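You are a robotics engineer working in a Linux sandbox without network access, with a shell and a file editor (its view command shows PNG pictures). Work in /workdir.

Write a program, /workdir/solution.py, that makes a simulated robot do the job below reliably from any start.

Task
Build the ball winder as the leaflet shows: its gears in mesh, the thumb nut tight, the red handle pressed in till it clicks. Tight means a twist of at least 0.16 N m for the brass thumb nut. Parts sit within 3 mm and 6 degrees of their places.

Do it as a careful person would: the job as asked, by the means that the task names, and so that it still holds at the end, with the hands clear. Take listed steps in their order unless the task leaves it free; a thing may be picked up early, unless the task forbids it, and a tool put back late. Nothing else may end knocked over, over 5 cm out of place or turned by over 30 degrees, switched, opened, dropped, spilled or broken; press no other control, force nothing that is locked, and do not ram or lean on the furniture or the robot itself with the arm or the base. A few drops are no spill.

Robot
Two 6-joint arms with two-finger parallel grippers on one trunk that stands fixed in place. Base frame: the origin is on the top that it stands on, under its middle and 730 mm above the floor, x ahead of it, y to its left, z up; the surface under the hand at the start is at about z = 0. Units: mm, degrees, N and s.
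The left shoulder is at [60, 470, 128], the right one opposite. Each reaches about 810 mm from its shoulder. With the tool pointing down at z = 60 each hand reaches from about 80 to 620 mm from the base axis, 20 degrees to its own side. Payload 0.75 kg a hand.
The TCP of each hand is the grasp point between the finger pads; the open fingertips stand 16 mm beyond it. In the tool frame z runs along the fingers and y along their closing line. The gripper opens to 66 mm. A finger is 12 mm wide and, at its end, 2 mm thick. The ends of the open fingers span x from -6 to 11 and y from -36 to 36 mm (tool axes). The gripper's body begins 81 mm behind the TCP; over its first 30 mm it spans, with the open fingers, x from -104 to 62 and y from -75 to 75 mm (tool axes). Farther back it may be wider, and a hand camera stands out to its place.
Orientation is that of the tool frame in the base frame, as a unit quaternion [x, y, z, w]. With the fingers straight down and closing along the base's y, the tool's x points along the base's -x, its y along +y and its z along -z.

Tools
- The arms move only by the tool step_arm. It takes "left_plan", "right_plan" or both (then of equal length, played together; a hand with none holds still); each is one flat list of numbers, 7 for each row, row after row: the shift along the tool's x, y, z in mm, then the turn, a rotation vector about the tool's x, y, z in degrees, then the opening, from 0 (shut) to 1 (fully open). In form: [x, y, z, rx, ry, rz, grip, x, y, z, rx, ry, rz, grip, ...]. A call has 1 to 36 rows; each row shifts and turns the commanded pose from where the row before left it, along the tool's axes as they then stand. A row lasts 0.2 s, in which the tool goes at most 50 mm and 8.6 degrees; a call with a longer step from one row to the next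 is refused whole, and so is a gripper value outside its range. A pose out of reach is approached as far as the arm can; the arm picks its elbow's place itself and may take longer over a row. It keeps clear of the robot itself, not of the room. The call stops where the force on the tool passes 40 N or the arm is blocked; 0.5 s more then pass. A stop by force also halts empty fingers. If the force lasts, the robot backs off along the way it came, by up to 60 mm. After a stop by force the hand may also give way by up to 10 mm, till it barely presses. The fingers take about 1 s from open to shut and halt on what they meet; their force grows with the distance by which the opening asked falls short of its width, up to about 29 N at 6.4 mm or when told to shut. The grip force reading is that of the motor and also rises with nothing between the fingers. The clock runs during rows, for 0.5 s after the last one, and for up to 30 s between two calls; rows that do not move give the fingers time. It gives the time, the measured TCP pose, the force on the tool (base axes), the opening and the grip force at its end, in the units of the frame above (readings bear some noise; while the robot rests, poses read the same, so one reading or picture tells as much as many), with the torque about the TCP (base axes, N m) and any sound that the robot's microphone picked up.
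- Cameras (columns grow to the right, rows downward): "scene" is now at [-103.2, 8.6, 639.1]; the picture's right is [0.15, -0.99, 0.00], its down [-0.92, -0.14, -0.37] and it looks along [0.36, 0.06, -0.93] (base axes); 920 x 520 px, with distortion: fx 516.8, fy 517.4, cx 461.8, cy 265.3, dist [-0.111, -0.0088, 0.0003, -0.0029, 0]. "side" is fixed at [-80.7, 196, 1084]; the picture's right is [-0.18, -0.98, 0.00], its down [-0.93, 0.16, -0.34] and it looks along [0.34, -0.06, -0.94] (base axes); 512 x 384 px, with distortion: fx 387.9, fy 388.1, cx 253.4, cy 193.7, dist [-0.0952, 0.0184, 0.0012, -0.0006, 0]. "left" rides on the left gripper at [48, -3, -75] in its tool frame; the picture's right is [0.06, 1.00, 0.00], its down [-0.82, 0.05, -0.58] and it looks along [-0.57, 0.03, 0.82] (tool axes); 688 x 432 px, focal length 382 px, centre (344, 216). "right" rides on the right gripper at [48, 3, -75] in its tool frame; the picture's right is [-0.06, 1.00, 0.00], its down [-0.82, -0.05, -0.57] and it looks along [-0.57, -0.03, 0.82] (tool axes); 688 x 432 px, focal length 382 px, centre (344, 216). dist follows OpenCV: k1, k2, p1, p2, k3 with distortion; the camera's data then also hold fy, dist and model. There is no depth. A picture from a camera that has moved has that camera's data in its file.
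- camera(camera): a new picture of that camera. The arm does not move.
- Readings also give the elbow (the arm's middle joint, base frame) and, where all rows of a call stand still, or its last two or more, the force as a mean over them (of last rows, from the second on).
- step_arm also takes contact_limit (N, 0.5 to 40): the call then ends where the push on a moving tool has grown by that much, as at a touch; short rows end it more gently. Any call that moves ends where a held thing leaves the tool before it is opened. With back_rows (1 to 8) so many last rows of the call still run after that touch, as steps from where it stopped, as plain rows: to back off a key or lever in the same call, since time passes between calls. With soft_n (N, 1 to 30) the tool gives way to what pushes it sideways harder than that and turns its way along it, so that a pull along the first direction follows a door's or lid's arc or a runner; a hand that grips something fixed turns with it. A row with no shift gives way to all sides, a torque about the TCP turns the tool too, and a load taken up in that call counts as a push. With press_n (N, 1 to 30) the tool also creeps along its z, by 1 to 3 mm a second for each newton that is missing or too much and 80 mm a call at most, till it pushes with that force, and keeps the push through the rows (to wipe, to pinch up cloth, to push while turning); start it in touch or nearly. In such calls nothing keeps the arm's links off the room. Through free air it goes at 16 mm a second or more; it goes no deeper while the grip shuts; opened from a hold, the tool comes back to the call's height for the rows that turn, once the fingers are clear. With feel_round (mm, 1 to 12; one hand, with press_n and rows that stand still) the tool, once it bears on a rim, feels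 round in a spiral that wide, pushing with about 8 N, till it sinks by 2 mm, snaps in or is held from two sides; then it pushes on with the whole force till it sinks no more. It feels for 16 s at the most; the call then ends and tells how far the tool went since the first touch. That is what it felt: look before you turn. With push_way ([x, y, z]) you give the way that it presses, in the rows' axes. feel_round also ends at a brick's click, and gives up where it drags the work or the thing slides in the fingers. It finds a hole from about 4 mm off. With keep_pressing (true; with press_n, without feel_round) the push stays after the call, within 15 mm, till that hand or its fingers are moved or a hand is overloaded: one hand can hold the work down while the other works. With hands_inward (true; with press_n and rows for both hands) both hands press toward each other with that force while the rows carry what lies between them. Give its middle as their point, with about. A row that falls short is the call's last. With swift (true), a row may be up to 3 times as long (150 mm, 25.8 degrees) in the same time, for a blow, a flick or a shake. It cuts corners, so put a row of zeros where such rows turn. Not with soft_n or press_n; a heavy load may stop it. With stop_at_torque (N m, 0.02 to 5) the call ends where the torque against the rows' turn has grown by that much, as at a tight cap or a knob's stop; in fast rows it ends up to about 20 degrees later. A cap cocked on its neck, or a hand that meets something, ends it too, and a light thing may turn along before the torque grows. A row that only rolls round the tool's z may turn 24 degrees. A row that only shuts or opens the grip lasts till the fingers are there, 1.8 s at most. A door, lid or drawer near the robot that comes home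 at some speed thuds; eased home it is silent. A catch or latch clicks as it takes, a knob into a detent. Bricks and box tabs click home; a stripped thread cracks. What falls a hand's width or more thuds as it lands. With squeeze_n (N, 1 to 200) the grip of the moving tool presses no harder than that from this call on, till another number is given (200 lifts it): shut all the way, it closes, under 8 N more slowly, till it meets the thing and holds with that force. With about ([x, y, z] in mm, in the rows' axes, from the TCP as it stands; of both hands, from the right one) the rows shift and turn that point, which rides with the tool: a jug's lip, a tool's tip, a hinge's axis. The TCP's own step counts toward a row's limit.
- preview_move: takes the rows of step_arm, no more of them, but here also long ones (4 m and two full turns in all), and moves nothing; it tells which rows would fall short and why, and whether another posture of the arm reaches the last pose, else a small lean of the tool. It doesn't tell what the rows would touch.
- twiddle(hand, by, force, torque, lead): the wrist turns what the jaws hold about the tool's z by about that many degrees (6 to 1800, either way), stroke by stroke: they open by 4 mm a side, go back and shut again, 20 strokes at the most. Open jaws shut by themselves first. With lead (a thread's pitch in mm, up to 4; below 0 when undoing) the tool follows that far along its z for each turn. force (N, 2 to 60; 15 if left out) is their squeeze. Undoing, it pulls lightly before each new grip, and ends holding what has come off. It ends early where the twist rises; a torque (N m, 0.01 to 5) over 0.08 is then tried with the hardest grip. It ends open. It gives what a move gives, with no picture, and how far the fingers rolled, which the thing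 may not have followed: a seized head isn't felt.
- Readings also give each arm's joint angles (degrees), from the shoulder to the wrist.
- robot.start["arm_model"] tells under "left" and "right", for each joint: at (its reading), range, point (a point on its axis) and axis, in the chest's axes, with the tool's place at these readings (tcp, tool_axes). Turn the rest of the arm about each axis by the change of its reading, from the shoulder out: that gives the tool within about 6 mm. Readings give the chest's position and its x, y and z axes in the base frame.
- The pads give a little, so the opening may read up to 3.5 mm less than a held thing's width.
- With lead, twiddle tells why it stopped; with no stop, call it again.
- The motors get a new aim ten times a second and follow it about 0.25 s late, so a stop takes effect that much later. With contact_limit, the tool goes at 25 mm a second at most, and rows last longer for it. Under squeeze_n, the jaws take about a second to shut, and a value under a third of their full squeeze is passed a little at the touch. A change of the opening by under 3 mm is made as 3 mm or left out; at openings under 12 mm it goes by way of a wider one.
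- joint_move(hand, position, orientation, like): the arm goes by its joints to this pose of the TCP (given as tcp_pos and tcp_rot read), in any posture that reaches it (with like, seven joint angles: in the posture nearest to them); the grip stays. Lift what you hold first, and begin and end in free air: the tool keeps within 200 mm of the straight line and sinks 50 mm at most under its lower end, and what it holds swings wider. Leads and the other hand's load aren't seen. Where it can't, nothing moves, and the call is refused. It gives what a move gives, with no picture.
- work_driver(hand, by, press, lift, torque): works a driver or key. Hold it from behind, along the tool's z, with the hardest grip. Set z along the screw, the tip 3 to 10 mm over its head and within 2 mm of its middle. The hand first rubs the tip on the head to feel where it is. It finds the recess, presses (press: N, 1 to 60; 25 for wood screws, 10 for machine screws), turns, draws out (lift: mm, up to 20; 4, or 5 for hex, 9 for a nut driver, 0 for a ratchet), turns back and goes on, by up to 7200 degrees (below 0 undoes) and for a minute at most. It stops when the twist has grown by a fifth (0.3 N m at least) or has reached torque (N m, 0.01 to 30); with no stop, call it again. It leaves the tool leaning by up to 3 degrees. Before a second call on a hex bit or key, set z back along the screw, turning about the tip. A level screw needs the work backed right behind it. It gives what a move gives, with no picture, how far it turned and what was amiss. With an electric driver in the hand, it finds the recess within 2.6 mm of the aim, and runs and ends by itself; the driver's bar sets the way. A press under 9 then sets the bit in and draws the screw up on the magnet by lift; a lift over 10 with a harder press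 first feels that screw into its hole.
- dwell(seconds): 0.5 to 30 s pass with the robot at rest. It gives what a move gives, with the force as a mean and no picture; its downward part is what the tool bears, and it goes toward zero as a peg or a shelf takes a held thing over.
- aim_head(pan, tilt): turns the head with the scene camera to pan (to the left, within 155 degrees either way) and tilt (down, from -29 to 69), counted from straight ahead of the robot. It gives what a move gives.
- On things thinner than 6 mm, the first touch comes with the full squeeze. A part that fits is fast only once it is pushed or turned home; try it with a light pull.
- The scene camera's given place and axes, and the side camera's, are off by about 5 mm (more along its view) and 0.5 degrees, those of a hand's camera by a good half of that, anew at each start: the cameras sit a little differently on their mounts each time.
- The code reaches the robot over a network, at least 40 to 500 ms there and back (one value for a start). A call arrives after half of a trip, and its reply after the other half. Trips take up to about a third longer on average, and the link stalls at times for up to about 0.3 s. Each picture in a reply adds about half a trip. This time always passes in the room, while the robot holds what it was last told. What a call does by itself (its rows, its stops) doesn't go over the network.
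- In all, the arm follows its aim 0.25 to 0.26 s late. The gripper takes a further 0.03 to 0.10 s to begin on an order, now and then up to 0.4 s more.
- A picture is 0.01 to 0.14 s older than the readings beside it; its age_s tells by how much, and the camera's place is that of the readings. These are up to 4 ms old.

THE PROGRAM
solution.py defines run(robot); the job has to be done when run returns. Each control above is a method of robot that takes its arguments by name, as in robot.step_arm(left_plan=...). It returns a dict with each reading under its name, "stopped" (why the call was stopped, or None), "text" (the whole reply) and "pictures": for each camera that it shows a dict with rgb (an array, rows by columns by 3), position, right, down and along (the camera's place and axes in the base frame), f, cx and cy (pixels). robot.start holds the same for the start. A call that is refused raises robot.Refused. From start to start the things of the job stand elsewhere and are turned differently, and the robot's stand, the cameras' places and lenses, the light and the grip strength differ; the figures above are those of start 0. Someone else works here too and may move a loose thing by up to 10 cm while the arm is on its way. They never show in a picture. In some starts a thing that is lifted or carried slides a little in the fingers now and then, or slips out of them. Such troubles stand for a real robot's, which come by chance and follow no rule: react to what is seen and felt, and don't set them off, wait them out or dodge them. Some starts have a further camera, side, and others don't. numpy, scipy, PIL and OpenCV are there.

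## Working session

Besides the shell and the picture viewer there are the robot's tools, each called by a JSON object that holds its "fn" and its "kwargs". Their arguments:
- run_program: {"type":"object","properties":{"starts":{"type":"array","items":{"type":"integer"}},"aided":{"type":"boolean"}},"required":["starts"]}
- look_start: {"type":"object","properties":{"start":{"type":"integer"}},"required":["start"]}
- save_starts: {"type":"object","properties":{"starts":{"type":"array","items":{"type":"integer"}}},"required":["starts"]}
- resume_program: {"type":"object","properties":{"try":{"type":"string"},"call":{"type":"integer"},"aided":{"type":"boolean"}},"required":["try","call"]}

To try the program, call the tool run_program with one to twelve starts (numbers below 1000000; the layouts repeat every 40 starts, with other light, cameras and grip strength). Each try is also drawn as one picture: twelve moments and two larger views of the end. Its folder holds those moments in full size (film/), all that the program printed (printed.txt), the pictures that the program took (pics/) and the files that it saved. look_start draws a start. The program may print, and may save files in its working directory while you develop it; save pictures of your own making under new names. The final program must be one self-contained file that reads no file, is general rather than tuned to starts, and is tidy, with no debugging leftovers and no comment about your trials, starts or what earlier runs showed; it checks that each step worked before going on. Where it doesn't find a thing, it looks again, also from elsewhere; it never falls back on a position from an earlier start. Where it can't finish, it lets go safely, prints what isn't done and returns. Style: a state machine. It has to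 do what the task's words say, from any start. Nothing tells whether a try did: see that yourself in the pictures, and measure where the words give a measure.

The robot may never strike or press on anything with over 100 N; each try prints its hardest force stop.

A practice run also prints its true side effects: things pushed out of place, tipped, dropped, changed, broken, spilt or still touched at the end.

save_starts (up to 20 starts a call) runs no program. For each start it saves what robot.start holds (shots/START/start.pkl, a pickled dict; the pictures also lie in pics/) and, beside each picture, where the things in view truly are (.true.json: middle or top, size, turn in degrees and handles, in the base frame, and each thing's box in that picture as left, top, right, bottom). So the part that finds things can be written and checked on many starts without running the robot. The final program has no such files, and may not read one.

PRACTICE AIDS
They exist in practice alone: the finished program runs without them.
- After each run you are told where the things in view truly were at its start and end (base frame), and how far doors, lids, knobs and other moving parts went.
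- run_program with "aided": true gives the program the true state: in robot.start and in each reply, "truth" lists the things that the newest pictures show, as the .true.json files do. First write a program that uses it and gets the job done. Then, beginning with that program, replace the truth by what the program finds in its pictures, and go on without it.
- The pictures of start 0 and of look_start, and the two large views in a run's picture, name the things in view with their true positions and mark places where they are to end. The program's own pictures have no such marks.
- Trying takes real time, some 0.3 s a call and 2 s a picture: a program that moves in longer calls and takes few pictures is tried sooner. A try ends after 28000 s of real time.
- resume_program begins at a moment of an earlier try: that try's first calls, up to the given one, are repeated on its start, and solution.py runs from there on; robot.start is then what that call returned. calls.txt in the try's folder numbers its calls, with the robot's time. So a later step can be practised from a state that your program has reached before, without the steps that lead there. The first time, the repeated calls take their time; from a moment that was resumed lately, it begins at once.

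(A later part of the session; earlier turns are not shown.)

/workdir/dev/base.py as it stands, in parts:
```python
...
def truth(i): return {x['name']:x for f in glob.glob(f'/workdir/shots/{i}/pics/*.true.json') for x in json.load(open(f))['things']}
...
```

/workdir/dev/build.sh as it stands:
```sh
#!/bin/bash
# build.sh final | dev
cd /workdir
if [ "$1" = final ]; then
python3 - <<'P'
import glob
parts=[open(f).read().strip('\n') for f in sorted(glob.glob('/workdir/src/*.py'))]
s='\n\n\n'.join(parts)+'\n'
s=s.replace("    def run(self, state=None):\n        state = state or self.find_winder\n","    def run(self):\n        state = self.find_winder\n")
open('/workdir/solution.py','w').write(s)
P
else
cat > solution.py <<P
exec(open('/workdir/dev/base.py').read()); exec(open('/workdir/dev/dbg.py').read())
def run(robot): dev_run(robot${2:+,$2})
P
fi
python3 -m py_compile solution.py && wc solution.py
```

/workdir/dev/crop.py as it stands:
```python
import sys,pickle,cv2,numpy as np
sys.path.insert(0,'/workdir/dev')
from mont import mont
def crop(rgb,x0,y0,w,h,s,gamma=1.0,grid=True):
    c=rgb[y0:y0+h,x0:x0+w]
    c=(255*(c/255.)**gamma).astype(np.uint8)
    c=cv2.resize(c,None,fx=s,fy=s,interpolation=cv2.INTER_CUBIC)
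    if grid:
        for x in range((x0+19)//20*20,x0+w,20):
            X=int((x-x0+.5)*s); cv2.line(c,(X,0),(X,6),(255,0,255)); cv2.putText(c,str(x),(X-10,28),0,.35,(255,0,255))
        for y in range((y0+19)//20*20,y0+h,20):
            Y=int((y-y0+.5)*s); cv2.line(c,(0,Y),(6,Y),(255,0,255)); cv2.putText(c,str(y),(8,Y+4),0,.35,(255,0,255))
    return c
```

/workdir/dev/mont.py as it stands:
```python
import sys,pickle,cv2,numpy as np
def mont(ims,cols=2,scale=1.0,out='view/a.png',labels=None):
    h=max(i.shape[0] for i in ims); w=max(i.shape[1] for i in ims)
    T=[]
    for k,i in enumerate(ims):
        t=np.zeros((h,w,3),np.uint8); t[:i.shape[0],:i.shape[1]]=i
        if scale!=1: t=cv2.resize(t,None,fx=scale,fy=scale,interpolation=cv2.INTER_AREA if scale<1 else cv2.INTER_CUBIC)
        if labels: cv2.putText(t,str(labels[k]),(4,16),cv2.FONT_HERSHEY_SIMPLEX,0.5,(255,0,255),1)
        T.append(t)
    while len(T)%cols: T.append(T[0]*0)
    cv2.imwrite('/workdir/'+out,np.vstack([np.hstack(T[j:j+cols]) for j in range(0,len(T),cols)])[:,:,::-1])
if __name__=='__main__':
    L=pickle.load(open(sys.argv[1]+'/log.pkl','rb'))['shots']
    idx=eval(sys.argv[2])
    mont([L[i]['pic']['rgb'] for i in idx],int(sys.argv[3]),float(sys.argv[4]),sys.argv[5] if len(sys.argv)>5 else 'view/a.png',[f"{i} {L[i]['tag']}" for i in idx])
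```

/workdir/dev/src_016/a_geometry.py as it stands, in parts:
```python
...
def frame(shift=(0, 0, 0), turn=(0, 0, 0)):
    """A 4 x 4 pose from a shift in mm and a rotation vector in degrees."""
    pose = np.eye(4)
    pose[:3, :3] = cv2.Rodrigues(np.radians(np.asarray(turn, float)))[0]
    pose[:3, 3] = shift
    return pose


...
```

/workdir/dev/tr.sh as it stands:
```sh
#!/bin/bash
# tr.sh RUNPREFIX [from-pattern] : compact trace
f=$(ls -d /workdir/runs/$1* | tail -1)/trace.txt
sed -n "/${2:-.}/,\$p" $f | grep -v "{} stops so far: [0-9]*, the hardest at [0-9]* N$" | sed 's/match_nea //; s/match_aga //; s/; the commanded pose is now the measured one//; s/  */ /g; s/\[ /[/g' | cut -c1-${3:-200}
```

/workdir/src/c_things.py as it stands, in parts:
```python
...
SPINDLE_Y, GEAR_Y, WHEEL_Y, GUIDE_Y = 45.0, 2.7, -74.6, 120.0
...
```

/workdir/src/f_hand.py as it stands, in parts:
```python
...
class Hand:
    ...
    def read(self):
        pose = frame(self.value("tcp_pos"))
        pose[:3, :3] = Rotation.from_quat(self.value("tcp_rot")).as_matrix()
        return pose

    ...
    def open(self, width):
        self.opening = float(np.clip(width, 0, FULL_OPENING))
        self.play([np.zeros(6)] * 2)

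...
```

View /workdir/runs/019_start41/film.png

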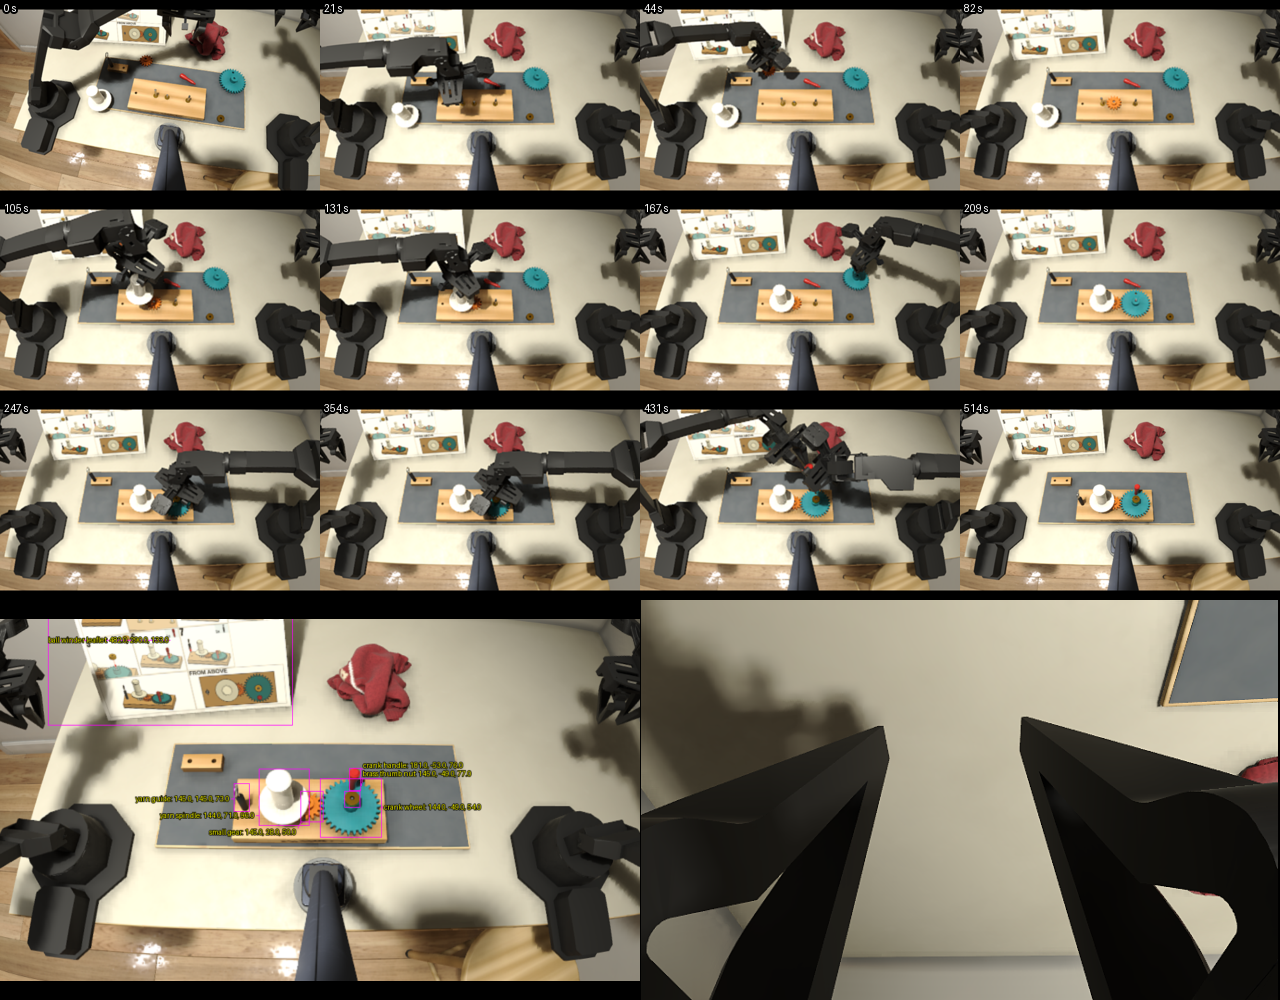

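```bash
cd /workdir && dev/build.sh dev; dev/tr.sh 018_start32 "== align \[136" 170 | sed -n 1,110p
```

```text
  2   5 115 solution.py
== align [136] t=206.7 real=258 thumb nut left
 [138] pic 42 l d=0.3/0.1 at [0.1 -72.1 115.1] w 25.1
 thumb nut q0.71 [-0.4 -71.3 94.9] tilt 1.5 yaw -0.2
 [140] pic 43 l d=0.2/0.0 at [-0.4 -76.5 114.5] w 25.1
 thumb nut q0.68 [-1. -76.3 94.4] tilt 0.3 yaw 0.1
== enter [140] t=211.9 real=266 thumb nut left
 [141] glide to [0. -74.6 89. ] miss [-0.1 -1. 1.8] [-0.7 -0.2 0.2] F [4.4, -22.1, 1.9]
 [142] glide to [0. -74.6 87.8] miss [0.8 1.3 0.4] [0.6 -0. 0.2] F [-4.3, 20.4, -5.0]
 [143] glide to [0. -74.6 85.2] miss [1.2 0.2 -3.4] [0.2 -0.1 0.1] F [4.5, -20.3, 3.1]
 [144] glide to [0. -74.6 78.8] miss [0.6 0.4 1. ] [0.1 -0. 0.1] F [3.3, -13.2, -1.2]
 [145] glide to [0. -74.6 76.8] miss [-0.4 -0.2 -0.9] [-0.2 -0.2 0.2] F [2.5, -8.3, 2.4]
 [146] pic 44 l d=0.2/0.1 at [0. -74.7 95.9] w 25.1
 thumb nut q0.78 [-0.4 -74.6 75.9] tilt 0.9 yaw 0.2
== screw [146] t=218.6 real=277 thumb nut left
 [147] roll 220 Tz 0.03 j6 -157.0 F [1.3, -8.1, 2.7]
 [149] roll -10 Tz 0.01 j6 -147.0 F [-0.8, 9.1, -4.3]
 [150] pic 45 l LOOSE d=0.0/0.0 at [-0.4 -72.8 93.8] w 38.3
 thumb nut q0.71 [-0.5 -73.6 75.4] tilt 0.5 yaw 0.0
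 [152] settle 2x [0.5 -0.9 -1.9] F [-0.1, 0.5, 4.4]
 [154] roll 10 Tz 0.06 j6 -157.0 F [-3.1, 13.9, 0.8]
 [156] roll -40 Tz -0.04 j6 -117.0 F [0.1, 3.9, 0.3]
 [160] settle 4x [-0.1 -1.5 -0.3] F [-1.0, 1.7, -6.7]
 [162] roll 40 Tz 0.09 j6 -157.0 F [1.1, -9.7, -3.2]
 [164] roll -20 Tz -0.05 j6 -138.0 F [1.3, -7.8, -2.5]
 [168] settle 4x [-1.4 0.1 1.6] F [-2.5, 19.1, -3.7]
 [170] roll 20 Tz 0.07 j6 -157.0 F [-2.0, 13.4, 0.1]
 [172] roll -10 Tz -0.05 j6 -148.0 F [-2.9, 18.7, -2.7]
 [173] pic 46 l LOOSE d=0.0/0.0 at [-1.3 -75.4 93. ] w 38.9
 thumb nut q0.75 [-0.8 -73.7 75.6] tilt 0.2 yaw -0.0
 [174] settle 1x [0.3 0.6 -0.4] F [4.6, -21.1, 1.0]
 [176] roll 10 Tz 0.0 j6 -157.0 F [3.0, -16.6, 0.3]
 [178] roll -10 Tz -0.07 j6 -148.0 F [4.2, -21.3, 2.0]
 [178] settle 0x [0.6 -0.1 -0.4] F [4.2, -21.3, 2.0]
 [180] roll 10 Tz 0.03 j6 -157.0 F [3.1, -16.5, 0.2]
 [182] roll -10 Tz -0.04 j6 -148.0 F [3.4, -15.4, 0.9]
 [182] settle 0x [0.5 0.1 -0.4] F [3.4, -15.4, 0.9]
 [184] roll 10 Tz 0.05 j6 -157.0 F [1.6, -7.3, 0.0]
 [186] roll -10 Tz -0.01 j6 -148.0 F [2.7, -9.1, -2.7]
 [187] pic 47 l LOOSE d=0.0/0.0 at [0.2 -74.7 95.5] w 38.6
 thumb nut q0.69 [-0.8 -73.6 75.7] tilt 0.2 yaw -0.0
 [187] settle 0x [0.2 -0.1 -0.4] F [2.7, -9.1, -2.7]
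 [189] roll 10 Tz 0.1 j6 -157.0 F [1.0, -9.6, -0.3]
 [191] roll -10 Tz -0.02 j6 -148.0 F [2.2, -14.8, -0.5]
 [191] settle 0x [-0.2 -0.5 -0.3] F [2.2, -14.8, -0.5]
 [193] roll 10 Tz 0.06 j6 -157.0 F [2.4, -10.7, 0.0]
 [195] roll -10 Tz -0.02 j6 -148.0 F [4.9, -20.1, 1.5]
 [195] settle 0x [0.5 -0.2 -0.4] F [4.9, -20.1, 1.5]
 [197] roll 10 Tz 0.05 j6 -157.0 F [2.9, -11.6, -0.3]
 [199] roll -10 Tz -0.04 j6 -148.0 F [1.8, -9.0, -1.5]
 [200] pic 48 l LOOSE d=0.0/0.0 at [-0.8 -74.8 95.7] w 38.3
 thumb nut q0.59 [-0.6 -73.6 76.1] tilt 0.4 yaw -0.0
 [200] settle 0x [-0.4 0.7 -0.1] F [1.8, -9.0, -1.5]
 [202] roll 10 Tz 0.0 j6 -157.0 F [3.7, -13.8, 0.2]
 [204] roll -10 Tz -0.02 j6 -147.0 F [2.5, -10.0, -1.1]
 [204] settle 0x [-0.6 0.7 -0.2] F [2.5, -10.0, -1.1]
 [206] roll 10 Tz 0.07 j6 -157.0 F [0.7, -2.7, -0.7]
 [208] roll -10 Tz 0.02 j6 -148.0 F [-0.5, 6.0, -5.4]
 [208] settle 0x [-0.8 0.2 -0.4] F [-0.5, 6.0, -5.4]
 [210] roll 10 Tz 0.07 j6 -157.0 F [-0.5, 2.6, -2.5]
 [212] roll -10 Tz -0.01 j6 -147.0 F [1.3, -1.7, -4.5]
 [213] pic 49 l LOOSE d=0.0/0.0 at [0. -74. 95.] w 38.9
 thumb nut q0.68 [-0.4 -73.7 75.8] tilt 0.2 yaw -0.0
 [213] settle 0x [-0.4 -0.5 0.2] F [1.3, -1.7, -4.5]
 [215] roll 10 Tz 0.07 j6 -157.0 F [1.9, -9.7, -0.3]
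 [217] roll -10 Tz 0.01 j6 -148.0 F [4.5, -17.1, 0.5]
 [217] settle 0x [-0. -0. 0.1] F [4.5, -17.1, 0.5]
 [219] roll 10 Tz 0.02 j6 -157.0 F [1.9, -12.9, -0.6]
 [221] roll -10 Tz 0.0 j6 -148.0 F [2.7, -11.6, -1.1]
 [221] settle 0x [-0.2 -0.5 0.1] F [2.7, -11.6, -1.1]
 [223] roll 10 Tz 0.05 j6 -157.0 F [1.4, -9.9, 0.3]
 [225] roll -10 Tz -0.02 j6 -148.0 F [4.3, -18.3, 0.7]
 [226] pic 50 l LOOSE d=0.0/0.0 at [0.2 -74.7 95.1] w 38.6
 thumb nut q0.63 [-0.3 -73.3 76. ] tilt 0.5 yaw -0.0
 [226] settle 0x [0.2 -0.1 0.4] F [4.3, -18.3, 0.7]
 [228] roll 10 Tz 0.05 j6 -157.0 F [3.6, -12.6, -0.7]
 [230] roll -10 Tz -0.01 j6 -148.0 F [1.7, -10.6, -0.3]
 [230] settle 0x [-0.9 0. 0.2] F [1.7, -10.6, -0.3]
 [232] roll 10 Tz 0.06 j6 -157.0 F [1.6, -7.2, 0.7]
 [234] roll -10 Tz -0.05 j6 -148.0 F [3.3, -14.7, -0.1]
 [234] settle 0x [-0.2 0. 0.4] F [3.3, -14.7, -0.1]
 [236] roll 10 Tz 0.04 j6 -157.0 F [-0.1, -0.2, -1.1]
 [238] roll -10 Tz -0.08 j6 -148.0 F [3.1, -7.8, -1.7]
 [239] pic 51 l LOOSE d=0.0/0.0 at [-0.4 -73.5 95.3] w 38.6
 thumb nut q0.73 [-0.4 -73.3 76.6] tilt 0.6 yaw 0.0
 [239] settle 0x [-1. -0.5 0.8] F [3.1, -7.8, -1.7]
 [241] roll 10 Tz 0.06 j6 -157.0 F [-1.9, 6.6, -4.6]
 [243] roll -10 Tz 0.01 j6 -148.0 F [2.3, -12.1, -0.6]
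 [243] settle 0x [-0.2 0. 0.8] F [2.3, -12.1, -0.6]
 [245] roll 10 Tz 0.05 j6 -157.0 F [2.4, -12.7, -0.7]
 [247] roll -10 Tz 0.02 j6 -148.0 F [1.2, 0.5, -4.7]
 [247] settle 0x [-0.5 -0.5 0.7] F [1.2, 0.5, -4.7]
 [249] roll 10 Tz 0.06 j6 -157.0 F [2.6, -10.4, -0.5]
 [251] roll -10 Tz -0.04 j6 -148.0 F [4.3, -16.7, 0.8]
 [252] pic 52 l LOOSE d=0.0/0.0 at [0. -74.6 95.4] w 38.3
 thumb nut q0.72 [-0.1 -73.2 76.6] tilt 0.3 yaw -0.0
 [252] settle 0x [-0. -0. 0.8] F [4.3, -16.7, 0.8]
 [254] roll 10 Tz 0.05 j6 -157.0 F [0.7, -2.9, -1.4]
 [256] roll -10 Tz -0.03 j6 -147.0 F [0.5, 2.7, -5.2]
 [256] settle 0x [-0.2 -0.5 1.1] F [0.5, 2.7, -5.2]
 [258] roll 10 Tz 0.05 j6 -157.0 F [0.3, 1.8, -2.7]
 [260] roll -10 Tz -0.03 j6 -148.0 F [2.4, -11.8, 0.0]
 [260] settle 0x [0. -0.1 -0. ] F [2.4, -11.8, 0.0]
 SETBACK the thumb nut does not run down
== recover [261] t=353.7 real=449 thumb nut left
== survey [263] t=356.6 real=452 thumb nut left
 [266] pic 53 overview True [-0. 0.5 -0.1]
 find_part thumb nut q0.87 [-0.2 -74.8 75.3] tilt 0.1 yaw -0.0
 find_part handle q0.87 [73.3 219.5 14.8] tilt 86.4 yaw 5.7
 find_part yarn guide q0.89 [104.7 244.7 11. ] tilt 0.3 yaw -0.1
== search [266] t=367.8 real=460 thumb nut left
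```

```bash
cd /workdir && cat > /tmp/a.py <<'EOF'
exec(open('/workdir/dev/base.py').read())
for i in range(40):
    t=truth(i); b=t['ball winder base']
    m=b.get('middle'); yaw=[v for k,v in b.items() if 'turn' in k][0]
    post=np.array(m[:2])+(frame(turn=(0,0,yaw+90))[:2,:2]@(0,WHEEL_Y))
    print(i,m,yaw,post.round(),np.linalg.norm(post-(-5,0)).round(), end=' | ' if i%2==0 else '\n')
EOF
python3 /tmp/a.py; dev/tr.sh 018_start15 "== align \[178" 170 | sed -n 1,40p
```

```text
== align [178] t=275.8 real=351 thumb nut right
 [181] pic 54 r d=1.1/0.4 at [5.2 -75.6 123. ] w 25.5
 thumb nut q0.62 [3.1 -75.8 105.9] tilt 11.3 yaw -79.5
 [183] pic 55 r d=0.6/0.1 at [4.4 -72.7 109.6] w 25.5
 thumb nut q0.58 [-0.9 -73.4 93.5] tilt 0.4 yaw -80.4
== enter [183] t=287.7 real=366 thumb nut right
 [184] glide to [0. -74.6 89. ] miss [-1.1 -1.2 -0.5] [0.1 0.5 0.3] F [1.0, 2.3, 3.7]
 [185] glide to [0. -74.6 85.5] miss [0.4 -1.9 0.3] [-0.2 0.1 -0.1] F [4.0, 6.4, 6.8]
 [186] glide to [0. -74.6 82.8] miss [1.2 -0.8 1.8] [-0.2 -0.1 -0.1] F [-3.0, -6.2, 4.5]
 [187] glide to [0. -74.6 81.6] miss [1.4 0.2 -1.4] [0.2 -0.3 -0.1] F [3.3, 3.0, 7.3]
 [188] glide to [0. -74.6 77.2] miss [0.7 0.1 1.9] [0.4 0.2 0.1] F [4.4, 3.8, 11.8]
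 [189] glide to [0. -74.6 76.1] miss [0.7 0.1 2.9] [0.4 0.2 0.1] F [0.7, -2.4, 11.2]
 [190] pic 56 r d=0.2/0.1 at [5.8 -74. 95. ] w 25.1
 thumb nut q0.63 [-4.6 -75.4 77.2] tilt 24.2 yaw -80.2
 SETBACK the thumb nut does not go in
== recover [190] t=295.9 real=381 thumb nut right
== survey [192] t=298.9 real=384 thumb nut right
 [194] pic 57 overview True [-0. -0.1 0.1]
 find_part thumb nut q0.96 [-0.1 -74.7 75.8] tilt 0.1 yaw -0.0
 find_part handle q0.88 [144.4 234.5 30.4] tilt 82.2 yaw -19.6
 find_part yarn guide q0.98 [105.7 245. 10.9] tilt 0.5 yaw -0.8
== search [194] t=302.9 real=388 thumb nut right
 [196] pic 58 r d=0.7/0.2 at [4.7 -81.1 128. ] w 66.1
 find_part thumb nut q0.35 [-0. -74.2 76.2] tilt 0.1 yaw -0.0
 [198] pic 59 r d=0.3/0.1 at [-9.4 -74.7 128.5] w 66.1
 find_part thumb nut q0.91 [0.1 -74.6 75.6] tilt 0.3 yaw 0.0
== choose [198] t=318.6 real=399 thumb nut right
== approach [198] t=318.6 real=399 thumb nut right
 [200] pic 60 r d=0.4/0.2 at [-1.9 -76.2 150.2] w 47.1
 thumb nut q0.59 [-0.1 -74.2 75.8] tilt 0.3 yaw -0.0
 [201] settle 0x [0. -0.7 0.7] F [0.1, 1.9, 4.9]
 [202] pic 61 r d=0.1/0.0 at [0.5 -74.4 117. ] w 47.1
 thumb nut q0.81 [-0.4 -74.7 76.5] tilt 0.3 yaw 0.1
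== take [202] t=324.8 real=405 thumb nut right
 [205] settle 1x [0. -0.4 1. ] F [-2.3, -8.9, 0.2]
== screw [206] t=330.1 real=409 thumb nut right
 [207] roll 150 Tz 0.11 j6 154.0 F [0.7, -6.8, 2.8]
 [210] pic 62 r LOOSE d=0.0/0.0 at [-1.1 -73.5 94.6] w 38.8
 thumb nut q0.68 [-0.1 -74.8 76. ] tilt 0.2 yaw 0.1
 [211] settle 1x [0.1 -0.5 0.9] F [0.3, 2.7, 1.2]Traceback (most recent call last):
  File "/tmp/a.py", line 3, in <module>
    t=truth(i); b=t['ball winder base']
                  ~^^^^^^^^^^^^^^^^^^^^
KeyError: 'ball winder base'
```

```bash
cd /workdir && dev/tr.sh 018_start15 "== hand_over \[309" 150 | sed -n 1,100p
```

```text
== hand_over [309] t=535.4 real=682 handle left
 [311] pic 78 l d=1.2/0.3 at [84. -23.2 179.7] w 10.6
 handle q0.69 [90.7 -20.1 145.7] tilt 32.3 yaw -41.6
 [313] settle 0x [0. 0.9 -0.4] F [-2.1, -9.1, -3.6]
 [314] pic 79 r d=1.3/0.4 at [42.4 -63.8 234. ] w 44.1
 handle q0.65 [89.9 -20.2 146.3] tilt 32.7 yaw -41.6
 [317] settle 2x [-1.7 -0.6 -4.2] F [1.0, 0.3, -5.9]
 [318] pic 80 r d=0.3/0.1 at [51.5 -54.6 222. ] w 44.1
 handle q0.73 [90.2 -20.8 146. ] tilt 32.2 yaw -41.9
 [320] settle 1x [0.5 -0.3 -0.6] F [2.1, 11.3, -0.6]
 [326] pic 81 r d=0.5/0.1 at [63.5 -43.3 201.6] w 17.5
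 handle q0.71 [90.8 -20. 145.5] tilt 32.3 yaw -41.9
== route [326] t=561.5 real=714 handle right
== sight [326] t=561.5 real=714 handle right
 [329] pic 82 r d=0.8/0.3 at [0.2 -121. 127.6] w 17.5
 handle q0.81 [0.6 -121.1 60.8] tilt 0.5 yaw -40.5
 crank wheel q0.69 [-0.2 -74.9 39.2] tilt 0.6 yaw -108.8
 find_cran crank wheel q0.79 [-0.2 -74.9 39.2] tilt 0.6 yaw -108.8
== enter [329] t=565.7 real=720 handle right
 [330] glide to [-12.1 -109.9 57.6] miss [-0.1 -1.2 0.7] [0.4 0.3 -0.2] F [-0.6, -10.3, 0.3]
 [331] glide to [-12.1 -109.9 55.3] miss [0.8 1.2 0.2] [0.3 -0.1 0.2] F [-0.8, -9.3, -0.5]
 [332] glide to [-12.1 -109.9 52.5] miss [-1.1 -2.4 -0.8] [-0.3 0.2 0. ] F [1.6, 2.3, 4.9]
 [333] glide to [-12.1 -109.9 48.6] miss [-0.8 -1.6 2.2] [-0.1 0.1 0.1] F [-1.7, 0.3, 7.4]
 [334] glide to [-12.1 -109.9 47.8] miss [2.4 2. 2.3] [0.6 -0.3 0.1] F [-0.5, 3.4, 13.7]
 [335] glide to [-12.1 -109.9 47.2] miss [2.3 3.1 2.7] [1. -0.3 0.1] F [2.4, 8.9, 18.5]
 [336] glide to [-12.1 -109.9 67.1] miss [-4.8 -3.9 -7.5] [-1.6 0.4 -0.2] F [-0.5, 0.3, -1.0]
 [337] glide to [-12.1 -109.9 57.6] miss [-1. -3.3 -0.4] [-0.4 0.4 0.5] F [1.6, 12.3, 0.6]
 [338] glide to [-12.1 -109.9 54.2] miss [1. -0.1 -1.7] [0. -0. 0.1] F [0.5, 0.8, 5.0]
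 [339] glide to [-12.1 -109.9 49.5] miss [0.8 -0.7 1. ] [-0.1 -0.1 -0.4] F [1.1, 2.1, 5.4]
 [340] glide to [-12.1 -109.9 47.5] miss [0.7 1.3 2.4] [0.6 0.1 0.4] F [1.1, 5.9, 15.4]
 [341] glide to [-12.1 -109.9 46.9] miss [0.8 1.4 2.9] [0.7 -0.3 0.1] F [1.9, 3.5, 13.6]
 [342] glide to [-12.1 -109.9 65.2] miss [-2.9 -4.3 -7.9] [-1.2 0.6 -0.2] F [0.9, 0.4, -1.5]
 [343] glide to [-12.1 -109.9 57.6] miss [-1.2 -2.1 -0.7] [-0.3 0.1 -0. ] F [2.3, 11.2, 1.1]
 [344] glide to [-12.1 -109.9 53.9] miss [-0.7 -0.5 -1.8] [-0.1 0.2 0.2] F [-1.0, 0.9, 5.1]
 [345] glide to [-12.1 -109.9 49.1] miss [0.2 -0.3 1.1] [-0.1 0.2 0.2] F [-1.4, 3.9, 10.7]
 [346] glide to [-12.1 -109.9 47.2] miss [1.7 1.6 2.9] [0.3 -0.4 0.4] F [1.1, 1.0, 12.9]
 [347] glide to [-12.1 -109.9 47.1] miss [1.8 2.6 2.7] [0.8 -0.2 -0. ] F [1.3, 6.1, 18.2]
 [348] glide to [-12.1 -109.9 65.5] miss [-4.9 -5.6 -8.1] [-1.3 0.6 -0.1] F [1.1, 1.7, -1.6]
 [349] glide to [-12.1 -109.9 57.6] miss [-0.7 -1.6 -0.7] [-0.2 -0.1 0.2] F [0.8, 10.4, 1.0]
 [350] glide to [-12.1 -109.9 53.9] miss [1.3 -0.8 -0.6] [-0. 0.1 0.1] F [-1.3, -0.4, 4.9]
 [351] glide to [-12.1 -109.9 50.2] miss [1.1 0.2 0. ] [-0. 0.2 -0.3] F [1.0, 1.3, 8.1]
 [352] glide to [-12.1 -109.9 47.2] miss [1.1 0.4 2.9] [0. 0.1 -0. ] F [1.3, -1.4, 8.5]
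 [353] glide to [-12.1 -109.9 47.1] miss [1.3 1.9 2.6] [0.5 -0.2 0.3] F [4.0, 6.1, 16.8]
 [354] glide to [-12.1 -109.9 65.5] miss [-5. -3. -6.8] [-0.6 0.5 -0. ] F [0.0, 0.5, -1.1]
 [355] glide to [-12.1 -109.9 57.6] miss [-0.4 -2.1 -0.9] [-0.3 0.2 -0. ] F [-0.8, 2.3, 4.3]
 [356] glide to [-12.1 -109.9 53.7] miss [0.6 -0.5 -0.1] [-0.2 -0.2 0.2] F [1.5, 0.9, 4.5]
 [357] glide to [-12.1 -109.9 50.6] miss [0.4 -0.3 -0.7] [-0.1 -0.1 0.4] F [0.0, 1.2, 6.2]
 [358] glide to [-12.1 -109.9 46.9] miss [1.4 1.6 2.8] [0.6 -0.1 0.1] F [1.3, 6.8, 15.4]
 [359] glide to [-12.1 -109.9 46.7] miss [1.3 1.8 2.9] [0.8 -0.2 0. ] F [1.4, 3.1, 13.8]
 [360] glide to [-12.1 -109.9 65.5] miss [-3.5 -6.4 -8. ] [-1.4 0.8 -0.1] F [0.2, -0.1, -1.1]
 [361] glide to [-12.1 -109.9 57.6] miss [-0.8 0. 1.1] [-0.1 0.1 0.1] F [1.1, 8.7, 2.4]
 [362] glide to [-12.1 -109.9 55.7] miss [0.5 -1. -0.1] [-0.1 -0.1 0. ] F [-0.3, 1.1, 4.9]
 [363] glide to [-12.1 -109.9 52.6] miss [0.3 -0.4 -2.5] [0.1 -0. 0.1] F [0.1, 0.6, 5.9]
 [364] glide to [-12.1 -109.9 47.1] miss [0.1 -0.5 2.7] [0. 0.1 0.1] F [-0.6, -3.1, 7.4]
 [365] glide to [-12.1 -109.9 46.7] miss [1.2 2.3 2.6] [0.7 -0.2 0.4] F [0.5, 1.2, 15.1]
 [366] glide to [-12.1 -109.9 46.3] miss [1. 2.4 2.9] [0.7 -0.2 -0.4] F [2.3, 6.8, 17.6]
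 [367] glide to [-12.1 -109.9 66.2] miss [-3.9 -8. -9.7] [-1.8 0.8 0.2] F [-0.2, 0.9, -1.6]
 [368] glide to [-12.1 -109.9 57.6] miss [-1. -0.4 -0.1] [-0.1 0.2 0. ] F [0.6, 12.3, 0.5]
 [369] glide to [-12.1 -109.9 54.5] miss [0.7 -0.1 -2.2] [-0.1 0. 0.2] F [-1.6, -4.7, 1.5]
 [370] glide to [-12.1 -109.9 49.2] miss [0.8 0.3 1.2] [-0.1 -0.1 -0.1] F [1.2, 1.4, 4.6]
 [371] glide to [-12.1 -109.9 47.4] miss [0.8 2. 1.8] [0.4 -0.2 0.2] F [2.0, 6.6, 14.0]
 [372] glide to [-12.1 -109.9 46.2] miss [0.8 2.1 3. ] [0.6 -0.1 -0. ] F [2.8, 6.1, 15.7]
 [373] glide to [-12.1 -109.9 46.1] miss [0. 1.4 2.9] [0.7 0. 0.1] F [1.7, 5.8, 15.0]
 [374] glide to [-12.1 -109.9 67.1] miss [-3.9 -7.9 -10.1] [-1.8 0.8 -0.2] F [0.9, 1.6, -0.8]
 [375] glide to [-12.1 -109.9 57.6] miss [0.4 -0.8 -0.2] [-0.3 -0.1 0.1] F [1.7, 11.7, 0.6]
 [376] glide to [-12.1 -109.9 54.4] miss [-0.7 -1.1 -1.2] [0. 0.2 0.2] F [-0.7, 5.5, 0.2]
 [377] glide to [-12.1 -109.9 50.2] miss [-0. 0.2 0. ] [-0. -0.1 0.1] F [0.6, -2.2, 1.9]
 [378] glide to [-12.1 -109.9 47.2] miss [0.5 1.5 2. ] [0.4 0. -0.1] F [0.9, 3.4, 12.6]
 [379] glide to [-12.1 -109.9 46.2] miss [0.6 1.7 2.9] [0.5 -0.2 0.2] F [2.1, 7.6, 16.3]
 [380] glide to [-12.1 -109.9 46.2] miss [0.6 1.4 2.9] [0.6 -0.1 0. ] F [1.6, 6.7, 17.2]
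 [381] glide to [-12.1 -109.9 67.3] miss [-2.6 -7.3 -9.5] [-1.7 0.8 0.2] F [-0.9, 1.5, -1.1]
 [382] glide to [-12.1 -109.9 57.6] miss [0.1 -1.7 0.2] [-0.2 0.3 0.4] F [1.3, 10.1, 0.2]
 [383] glide to [-12.1 -109.9 54.8] miss [-0.1 0.3 -2. ] [-0. -0.4 -0.1] F [0.7, -1.1, 3.3]
 [384] glide to [-12.1 -109.9 49.9] miss [-1.8 -0.4 -0. ] [-0.2 0.2 -0. ] F [-0.7, 2.1, 5.6]
 [385] glide to [-12.1 -109.9 46.8] miss [1.3 1.4 2.3] [0.5 -0.1 0.2] F [-0.5, 2.8, 11.7]
 [386] glide to [-12.1 -109.9 46.1] miss [1.5 2. 2.9] [0.9 -0.3 -0.1] F [0.9, 5.1, 12.7]
 [387] glide to [-12.1 -109.9 46.1] miss [0.7 1.1 2.7] [0.6 -0.1 0.1] F [1.8, 4.5, 15.9]
 [388] glide to [-12.1 -109.9 66.5] miss [-3.1 -6.4 -9.8] [-1.9 0.7 0.1] F [0.5, 0.7, -1.8]
 SETBACK the handle does not go in
== recover [388] t=645.0 real=851 handle right
 [390] pic 83 overview True [-0.2 0.6 -0.1]
 [391] pic 84 r d=0.3/0.1 at [-15.8 -117.7 134.2] w 17.1
 handle q0.84 [-17. -120.1 69.2] tilt 3.3 yaw -40.4
== route [391] t=646.2 real=854 handle right
== sight [391] t=646.2 real=854 handle right
 [394] pic 85 r d=0.0/0.0 at [0.7 -121. 129.5] w 17.1
 handle q0.83 [1.9 -120.1 64.6] tilt 0.5 yaw -39.9
 crank wheel q0.67 [-0.1 -74.7 39.6] tilt 0.6 yaw -114.2
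 find_cran crank wheel q0.71 [-0.1 -74.7 39.6] tilt 0.6 yaw -114.2
== enter [394] t=648.7 real=858 handle right
 [395] glide to [-15.3 -108.5 57.6] miss [2. -1.5 -3.7] [-0.3 0.2 -0.2] F [-1.4, -9.8, 0.2]
 [396] glide to [-15.3 -108.5 50.9] miss [0.2 -0.9 -0.9] [-0.1 0.2 -0. ] F [0.6, -0.7, 3.9]
 [397] glide to [-15.3 -108.5 47. ] miss [-0.7 -0.1 0.6] [-0. -0.1 0.4] F [1.2, 1.8, 4.3]
 [398] glide to [-15.3 -108.5 44.6] miss [-0.8 0. -0. ] [0.1 0.2 -0.1] F [-0.6, 4.1, 5.0]
== press [398] t=654.8 real=868 handle right
 [399] glide to [-15.3 -108.5 40.1] miss [-0.5 0.5 1.1] [0.2 0.1 -0.1] F [-0.5, 0.4, 7.2]
 [400] push (10, 8) {'push_way': [0.2266367498087386, 0.003085211019759873, 0.9739744684072033]} tcp [-15.8 -107.7 105.6] tilt 13.5 F [0.4, -1.1, 12.6
 [401 t=660.4] step_arm {'press_n': 16, 'push_way': [0.23350761623325725, 0.002176611351919866, 0.9723525366471177]} heard: snap
 [401] push (16, 8) {'push_way': [0.23350761623325725, 0.002176611351919866, 0.9723525366471177]} tcp [-15.4 -106.8 104.8] tilt 14.1 F [-0.5, -1.8, 16
 [402] push (1, 6) {} tcp [-16.6 -108.8 104.8] tilt 13.4 F [-0.6, 0.5, 3.6] T [0.43, -0.12, 0.08]
```

```bash
cd /workdir && dev/tr.sh 018_start17 "== approach \[271" 150 | grep -v glide | sed -n 1,100p; python3 - <<'EOF'
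exec(open('/workdir/dev/base.py').read())
print(truth(0).keys())
import collections
print(collections.Counter([ (str(truth(i)['yarn guide'].get('middle')),[v for k,v in truth(i)['yarn guide'].items() if 'turn' in k][0]) for i in range(40) if 'yarn guide' in truth(i)]))
EOF
```

```text
== approach [271] t=504.0 real=648 yarn guide left
 [273] pic 62 l d=0.4/0.1 at [87.4 241.3 154.6] w 32.8
 yarn guide q0.78 [104.2 247.1 10.8] tilt 0.4 yaw -0.4
 match_loo yarn guide q0.72 [104.2 247.1 10.8] tilt 0.4 yaw 0.0
 [274] settle 0x [1.6 0.3 -0.3] F [0.2, -1.5, 5.5]
 [275] pic 63 l d=0.4/0.0 at [98.2 246.8 94.3] w 32.8
 yarn guide q0.66 [104.2 247.2 10.9] tilt 0.4 yaw 0.1
== take [275] t=510.4 real=654 yarn guide left
 [277] settle 0x [-0.5 0.6 -0.6] F [-0.8, -2.1, 6.0]
 [280] pic 64 l d=0.2/0.1 at [104.5 249.9 102.9] w 12.6
 yarn guide q0.61 [104.6 249.9 40.7] tilt 1.1 yaw 0.6
== route [280] t=516.8 real=660 yarn guide left
== sight [280] t=516.8 real=660 yarn guide left
 [283] pic 65 l d=0.8/0.1 at [2.1 135.5 112.6] w 12.4
 yarn guide q0.60 [1.7 134.9 50.8] tilt 0.8 yaw 0.3
== enter [283] t=521.0 real=666 yarn guide left
== press [287] t=527.5 real=674 yarn guide left
 [289] push (10, 8) {'push_way': [0.20858371672678494, -0.0009735541341020325, 0.9780040313356527]} tcp [2.4 119.4 82.5] tilt 12.3 F [-1.2, 1.5, 18.7]
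 [290] push (1, 6) {} tcp [2.3 120.4 82.5] tilt 12.3 F [-0.5, 5.6, 1.6] T [-0.26, -0.09, -0.11]
== release [290] t=533.4 real=686 yarn guide left
== verify [292] t=536.9 real=691 yarn guide left
 [293] pic 66 l d=0.4/0.1 at [-13.3 120. 156.6] w 32.4
 yarn guide q0.43 [1.2 120.6 19.7] tilt 0.7 yaw -1.9
 match_loo yarn guide q0.58 [1.3 120.4 19.8] tilt 0.5 yaw -57.4
 SETBACK the yarn guide's loop stands askew
== recover [293] t=536.9 real=692 yarn guide left
== survey [295] t=540.6 real=694 yarn guide left
 [297] pic 67 overview True [0. -0.9 -0.9]
 find_part yarn guide q0.69 [-2.5 118.5 29.9] tilt 0.6 yaw -1.6
== search [297] t=545.5 real=730 yarn guide left
 [299] pic 68 l d=0.4/0.1 at [-11.5 122.1 197.4] w 65.6
 find_part yarn guide q0.54 [-2.9 119.9 31.6] tilt 1.3 yaw 1.0
== choose [299] t=579.9 real=761 yarn guide left
== approach [299] t=579.9 real=761 yarn guide left
 [301] pic 69 l d=0.2/0.1 at [-15.2 120. 173.1] w 32.4
 yarn guide q0.50 [-2.1 119.3 31.6] tilt 1.3 yaw 1.0
 find_part yarn guide q0.41 [35.6 126.5 41.7] tilt 87.8 yaw -76.3
== choose [302] t=601.1 real=782 yarn guide left
== approach [302] t=601.1 real=783 yarn guide left
 [304] pic 70 l d=0.2/0.1 at [31.2 124.2 132.2] w 24.4
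 yarn guide q0.05 [35.7 127.5 41.7] tilt 87.9 yaw -74.6
 find_part yarn guide q0.29 [24.9 47.6 37. ] tilt 0.1 yaw -2.2
 SETBACK the yarn guide is not where it was
== recover [304] t=604.8 real=791 yarn guide left
== survey [306] t=613.0 real=796 yarn guide left
 [308] pic 71 overview True [0.1 -0.8 -1. ]
 find_part yarn guide q0.71 [-2.5 118.5 29.8] tilt 0.6 yaw -1.9
== search [308] t=617.0 real=830 yarn guide left
 [310] pic 72 l d=0.6/0.1 at [-4.6 133.3 127.1] w 65.6
 find_part yarn guide q0.62 [-0.6 119.7 20.9] tilt 0.3 yaw -0.0
== choose [310] t=652.1 real=861 yarn guide left
== approach [310] t=652.1 real=861 yarn guide left
 [312] pic 73 l d=0.1/0.0 at [-17.3 116.6 160.2] w 32.4
 yarn guide q0.73 [-0.3 120. 20.8] tilt 0.4 yaw 0.1
 match_loo yarn guide q0.74 [-0. 120.1 20.6] tilt 0.2 yaw -67.6
 [314] settle 1x [-0.2 -0.1 -0.1] F [-3.2, 7.1, -1.1]
 [315] pic 74 l d=0.2/0.1 at [-1.8 123.5 104.5] w 32.4
 yarn guide q0.72 [-0.3 119.6 20.6] tilt 0.3 yaw -67.8
== take [315] t=673.2 real=876 yarn guide left
 [320] settle 3x [-0.1 0.5 -0.8] F [2.3, -7.5, -1.6]
== press [321] t=681.5 real=883 yarn guide left
 [323] push (10, 8) {'push_way': [0.20330072800735302, -0.0010179444499618757, 0.9791158142838757]} tcp [1.9 119.1 82.3] tilt 12.1 F [-2.4, 9.4, 15.6]
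 [324] push (1, 6) {} tcp [1.8 119.2 82.3] tilt 12.1 F [-0.1, 9.1, 4.3] T [-0.09, -0.07, -0.08]
== release [324] t=690.4 real=901 yarn guide left
== verify [326] t=694.1 real=904 yarn guide left
 [327] pic 75 l d=0.1/0.0 at [-13.4 118.6 156. ] w 32.4
 yarn guide q0.63 [1.7 119.5 19.3] tilt 0.4 yaw 3.2
 match_loo yarn guide q0.72 [1.7 119.5 19.3] tilt 0.4 yaw -0.0
== finish [327] t=694.1 real=905 left
dict_keys(['small gear', 'yarn spindle', 'crank wheel', 'yarn guide', 'brass thumb nut', 'crank handle', 'ball winder leaflet', 'red jumper'])Traceback (most recent call last):
  File "<stdin>", line 4, in <module>
IndexError: list index out of range
```

```bash
cd /workdir && cat dev/show.py dev/zoom.py dev/ed.py; ls runs | tail -40 | tr '\n' ' '
```

```text
exec(open('/workdir/dev/base.py').read())
run=sorted(glob.glob(f'/workdir/runs/{sys.argv[1]}*'))[-1]
P=pickle.load(open(run+'/log.pkl','rb'))['pics']; BY={p.name:p for p in PARTS}; ims=[]; idx=list(eval(sys.argv[2]))
for i in idx:
    v=P[i]; v['pic']['rgb']=cv2.imdecode(v['pic']['rgb'],1) if v['pic']['rgb'].ndim<3 else v['pic']['rgb']; S=Shot(v['pic']); im=big(v['pic']['rgb'])
    if 'pose' in v:
        S.pose=v['pose']; back=inverse(S.pose)
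        if v['cam']!='scene': S.blocked=finger_cover(S,v['mount'],v['r'][v['cam']+'_grip_width'])
        sol=[s for n,T,q in v['fits'] for s in placed(T,BY[n].solids)]+[s for n,T in v['poses'].items() for s in placed(T,BY[n].solids)]
        e=moved(back,kit_edges(np.vstack([BASE_OUTLINE,moved(v.get("board",np.eye(4)),BOARD_OUTLINE)]),S.pose[:3,3],sol)); draw(im,S,e[S.sees(e[:,:3])],(255,0,255))
        for n,T,q in v['fits']:
            e=moved(back@T,part_edges(BY[n],S.pose[:3,3],T,FIXTURES)); draw(im,S,e[S.sees(e[:,:3])])
    ims.append(im if v['cam']!='scene' else cv2.resize(im,(688,389),interpolation=cv2.INTER_AREA))
mont(ims,int(sys.argv[3]) if len(sys.argv)>3 else 3,float(sys.argv[4]) if len(sys.argv)>4 else 1.0,labels=[f"{i} {P[i]['cam']}" for i in idx])
exec(open('/workdir/dev/base.py').read())
BY={p.name:p for p in PARTS}; _L={}
def load(run,i):
    if run not in _L: _L[run]=pickle.load(open(sorted(glob.glob(f'/workdir/runs/{run}*'))[-1]+'/log.pkl','rb'))['pics']
    v=_L[run][i]
    if v['pic']['rgb'].ndim<3: v['pic']['rgb']=cv2.imdecode(v['pic']['rgb'],1)
    S=Shot(v['pic'])
    if 'pose' in v: S.pose=v['pose']
    if 'mount' in v: S.blocked=finger_cover(S,v['mount'],v['r'][v['cam']+'_grip_width']); S.anchored=v['anchored']
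    return v,S
def zoom(v,S,items,box,s=3,gamma=.6):
    im=big(v['pic']['rgb'],s,gamma); back=inverse(S.pose)
    for part,T,col in items:
        e=moved(back@T,part_edges(part,S.pose[:3,3],T,FIXTURES)); draw(im,S,e[S.sees(e[:,:3])],col,s,16)
    x0,y0,x1,y1=[int(b*s) for b in box]; return im[y0:y1,x0:x1]
if __name__=='__main__' and len(sys.argv)>1:
    ims=[];labs=[]
    for run,i in eval(sys.argv[1]):
        v,S=load(run,i); items=[(BY[v['load']],v['tool']@v['held'],(0,255,0))] if v.get('load') and len(sys.argv)<5 else []
        ims.append(zoom(v,S,items,eval(sys.argv[2]))); labs.append(f'{run[1:3]}.{run[9:]}:{i}')
    mont(ims,int(sys.argv[3]),1.0,labels=labs)
def sub(p,a,b):
    p='/workdir/'+p; s=open(p).read(); assert s.count(a)==1,(p,a,s.count(a)); open(p,'w').write(s.replace(a,b))
def between(p,a,b,new):
    p='/workdir/'+p; s=open(p).read(); assert s.count(a)==1,(p,a,s.count(a)); i=s.index(a); j=s.index(b,i+1) if b else len(s); open(p,'w').write(s[:i]+new+s[j:])
003_start0 004_start0 005_start0 006_start1 006_start2 006_start3 007_start10 008_start0 009_start0 010_start0 011_start0 012_start0 013_start0 014_start0 015_start0 015_start1 015_start2 015_start3 016_start1 016_start2 016_start3 016_start4 017_start10 017_start2 017_start3 017_start6 018_start15 018_start17 018_start18 018_start22 018_start32 018_start7 019_start41 019_start45 
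```

```bash
cd /workdir && python3 dev/show.py 018_start17 "[66,68,69,72,73,75]" 2 1.0
```

```text
(no output)
```

View /workdir/view/a.png

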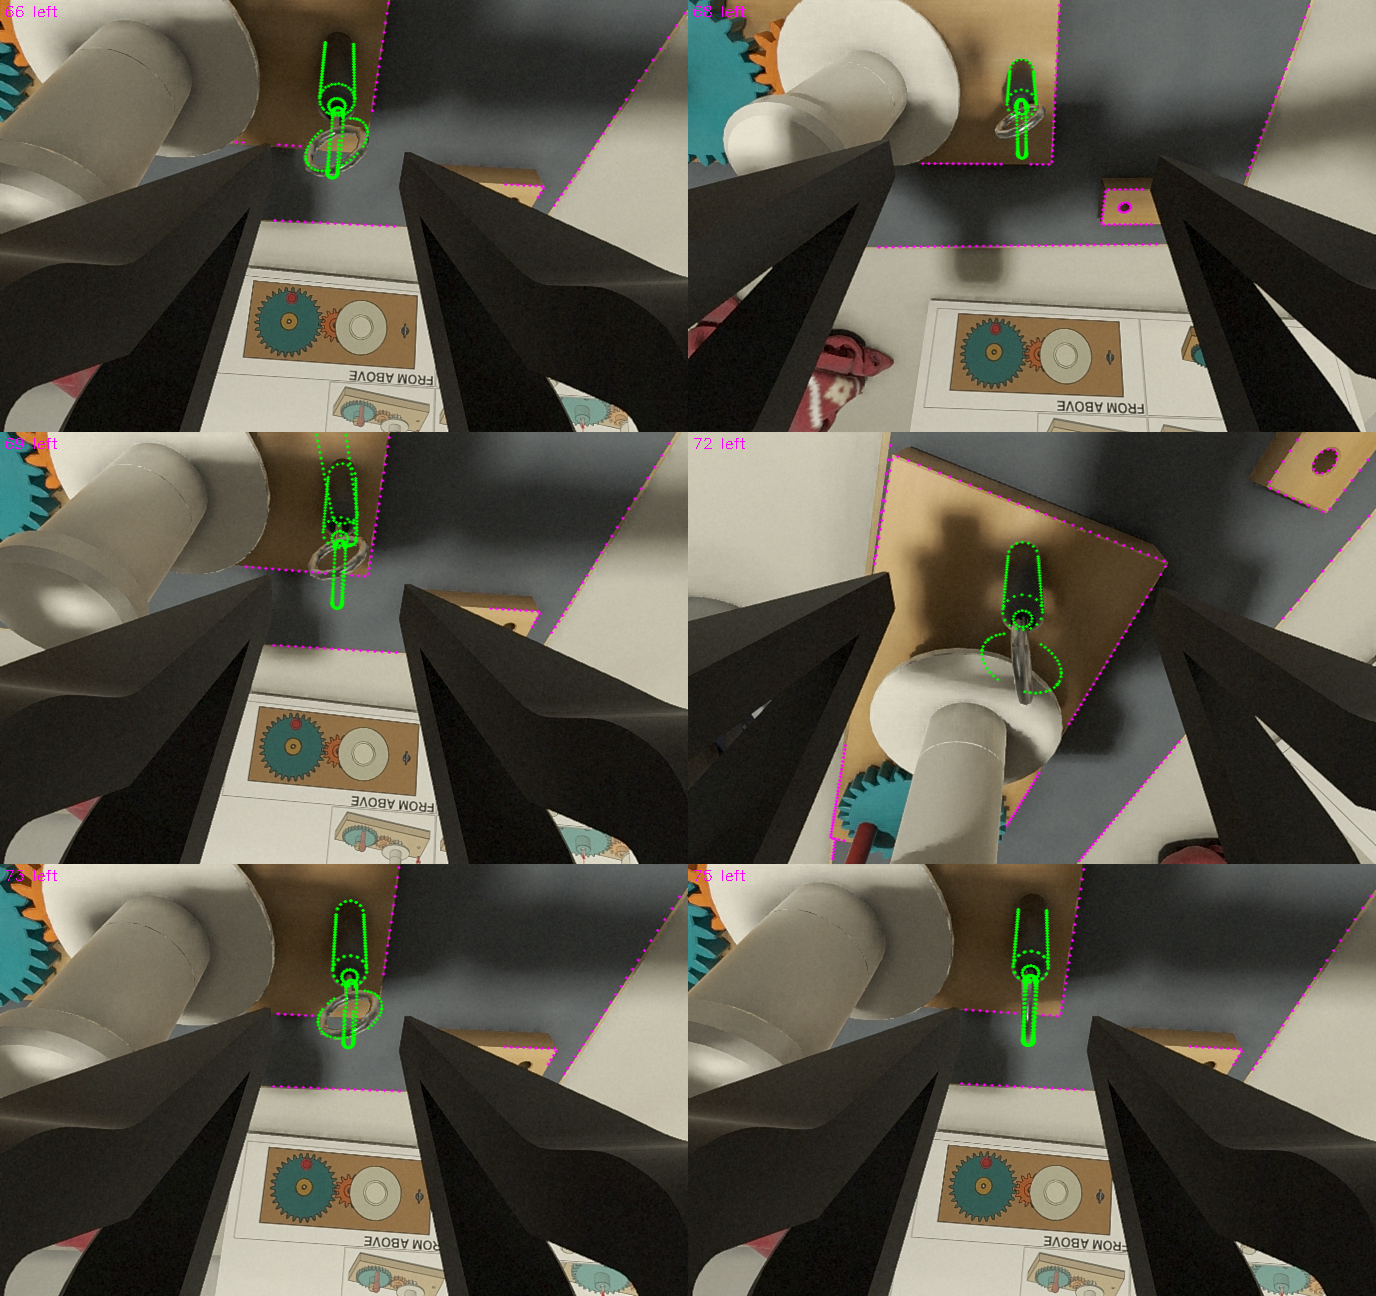

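```bash
cd /workdir && python3 - <<'EOF'
exec(open('/workdir/dev/base.py').read())
print(truth(17)['yarn guide'])
print([(i,truth(i)['yarn guide'].get('middle'),truth(i)['yarn guide'].get('turned')) for i in range(40) if 'yarn guide' in truth(i)])
EOF
python3 dev/zoom.py "[('018_start17',i) for i in (62,63,64,65,66,75)]" "(270,20,420,300)" 6 x; dev/tr.sh 018_start17 "== enter \[283" 150 | head -14
```

```text
{'name': 'yarn guide', 'centre': [250.0, 270.0, 63.0], 'size': [14.0, 23.0, 105.0], 'yaw': -90.0, 'tilt': 0, 'foot_top_z': [11.0, 116.0]}
[(0, None, None), (1, None, None), (2, None, None), (3, None, None), (4, None, None), (5, None, None), (6, None, None), (7, None, None), (8, None, None), (9, None, None), (10, None, None), (11, None, None), (12, None, None), (13, None, None), (14, None, None), (15, None, None), (16, None, None), (17, None, None), (18, None, None), (19, None, None), (20, None, None), (21, None, None), (22, None, None), (23, None, None), (24, None, None), (25, None, None), (26, None, None), (27, None, None), (28, None, None), (29, None, None), (30, None, None), (31, None, None), (32, None, None), (33, None, None), (34, None, None), (35, None, None), (36, None, None), (37, None, None), (38, None, None), (39, None, None)]
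== enter [283] t=521.0 real=666 yarn guide left
 [284] glide to [0. 120. 44.] miss [-0.1 1.6 -1.7] [0. 0. -0.] F [-1.7, 10.0, -0.8]
 [285] glide to [0. 120. 39.3] miss [-1.6 -0.1 -0.8] [0.2 -0.1 0.1] F [-0.9, 9.4, -2.2]
 [286] glide to [0. 120. 35.5] miss [-0.1 0.1 -0.1] [-0.1 -0. 0.1] F [-1.9, -1.1, 4.9]
 [287] glide to [0. 120. 32.4] miss [-0.3 0.7 0.1] [-0.1 -0. 0.1] F [-1.5, -1.2, 5.2]
== press [287] t=527.5 real=674 yarn guide left
 [288] glide to [0. 120. 21.] miss [0.4 -0.1 0.7] [0. -0.2 -0.3] F [-0.9, -1.9, 5.8]
 [289] push (10, 8) {'push_way': [0.20858371672678494, -0.0009735541341020325, 0.9780040313356527]} tcp [2.4 119.4 82.5] tilt 12.3 F [-1.2, 1.5, 18.7]
 [290] push (1, 6) {} tcp [2.3 120.4 82.5] tilt 12.3 F [-0.5, 5.6, 1.6] T [-0.26, -0.09, -0.11]
== release [290] t=533.4 real=686 yarn guide left
== verify [292] t=536.9 real=691 yarn guide left
 [293] pic 66 l d=0.4/0.1 at [-13.3 120. 156.6] w 32.4
 yarn guide q0.43 [1.2 120.6 19.7] tilt 0.7 yaw -1.9
 match_loo yarn guide q0.58 [1.3 120.4 19.8] tilt 0.5 yaw -57.4
```

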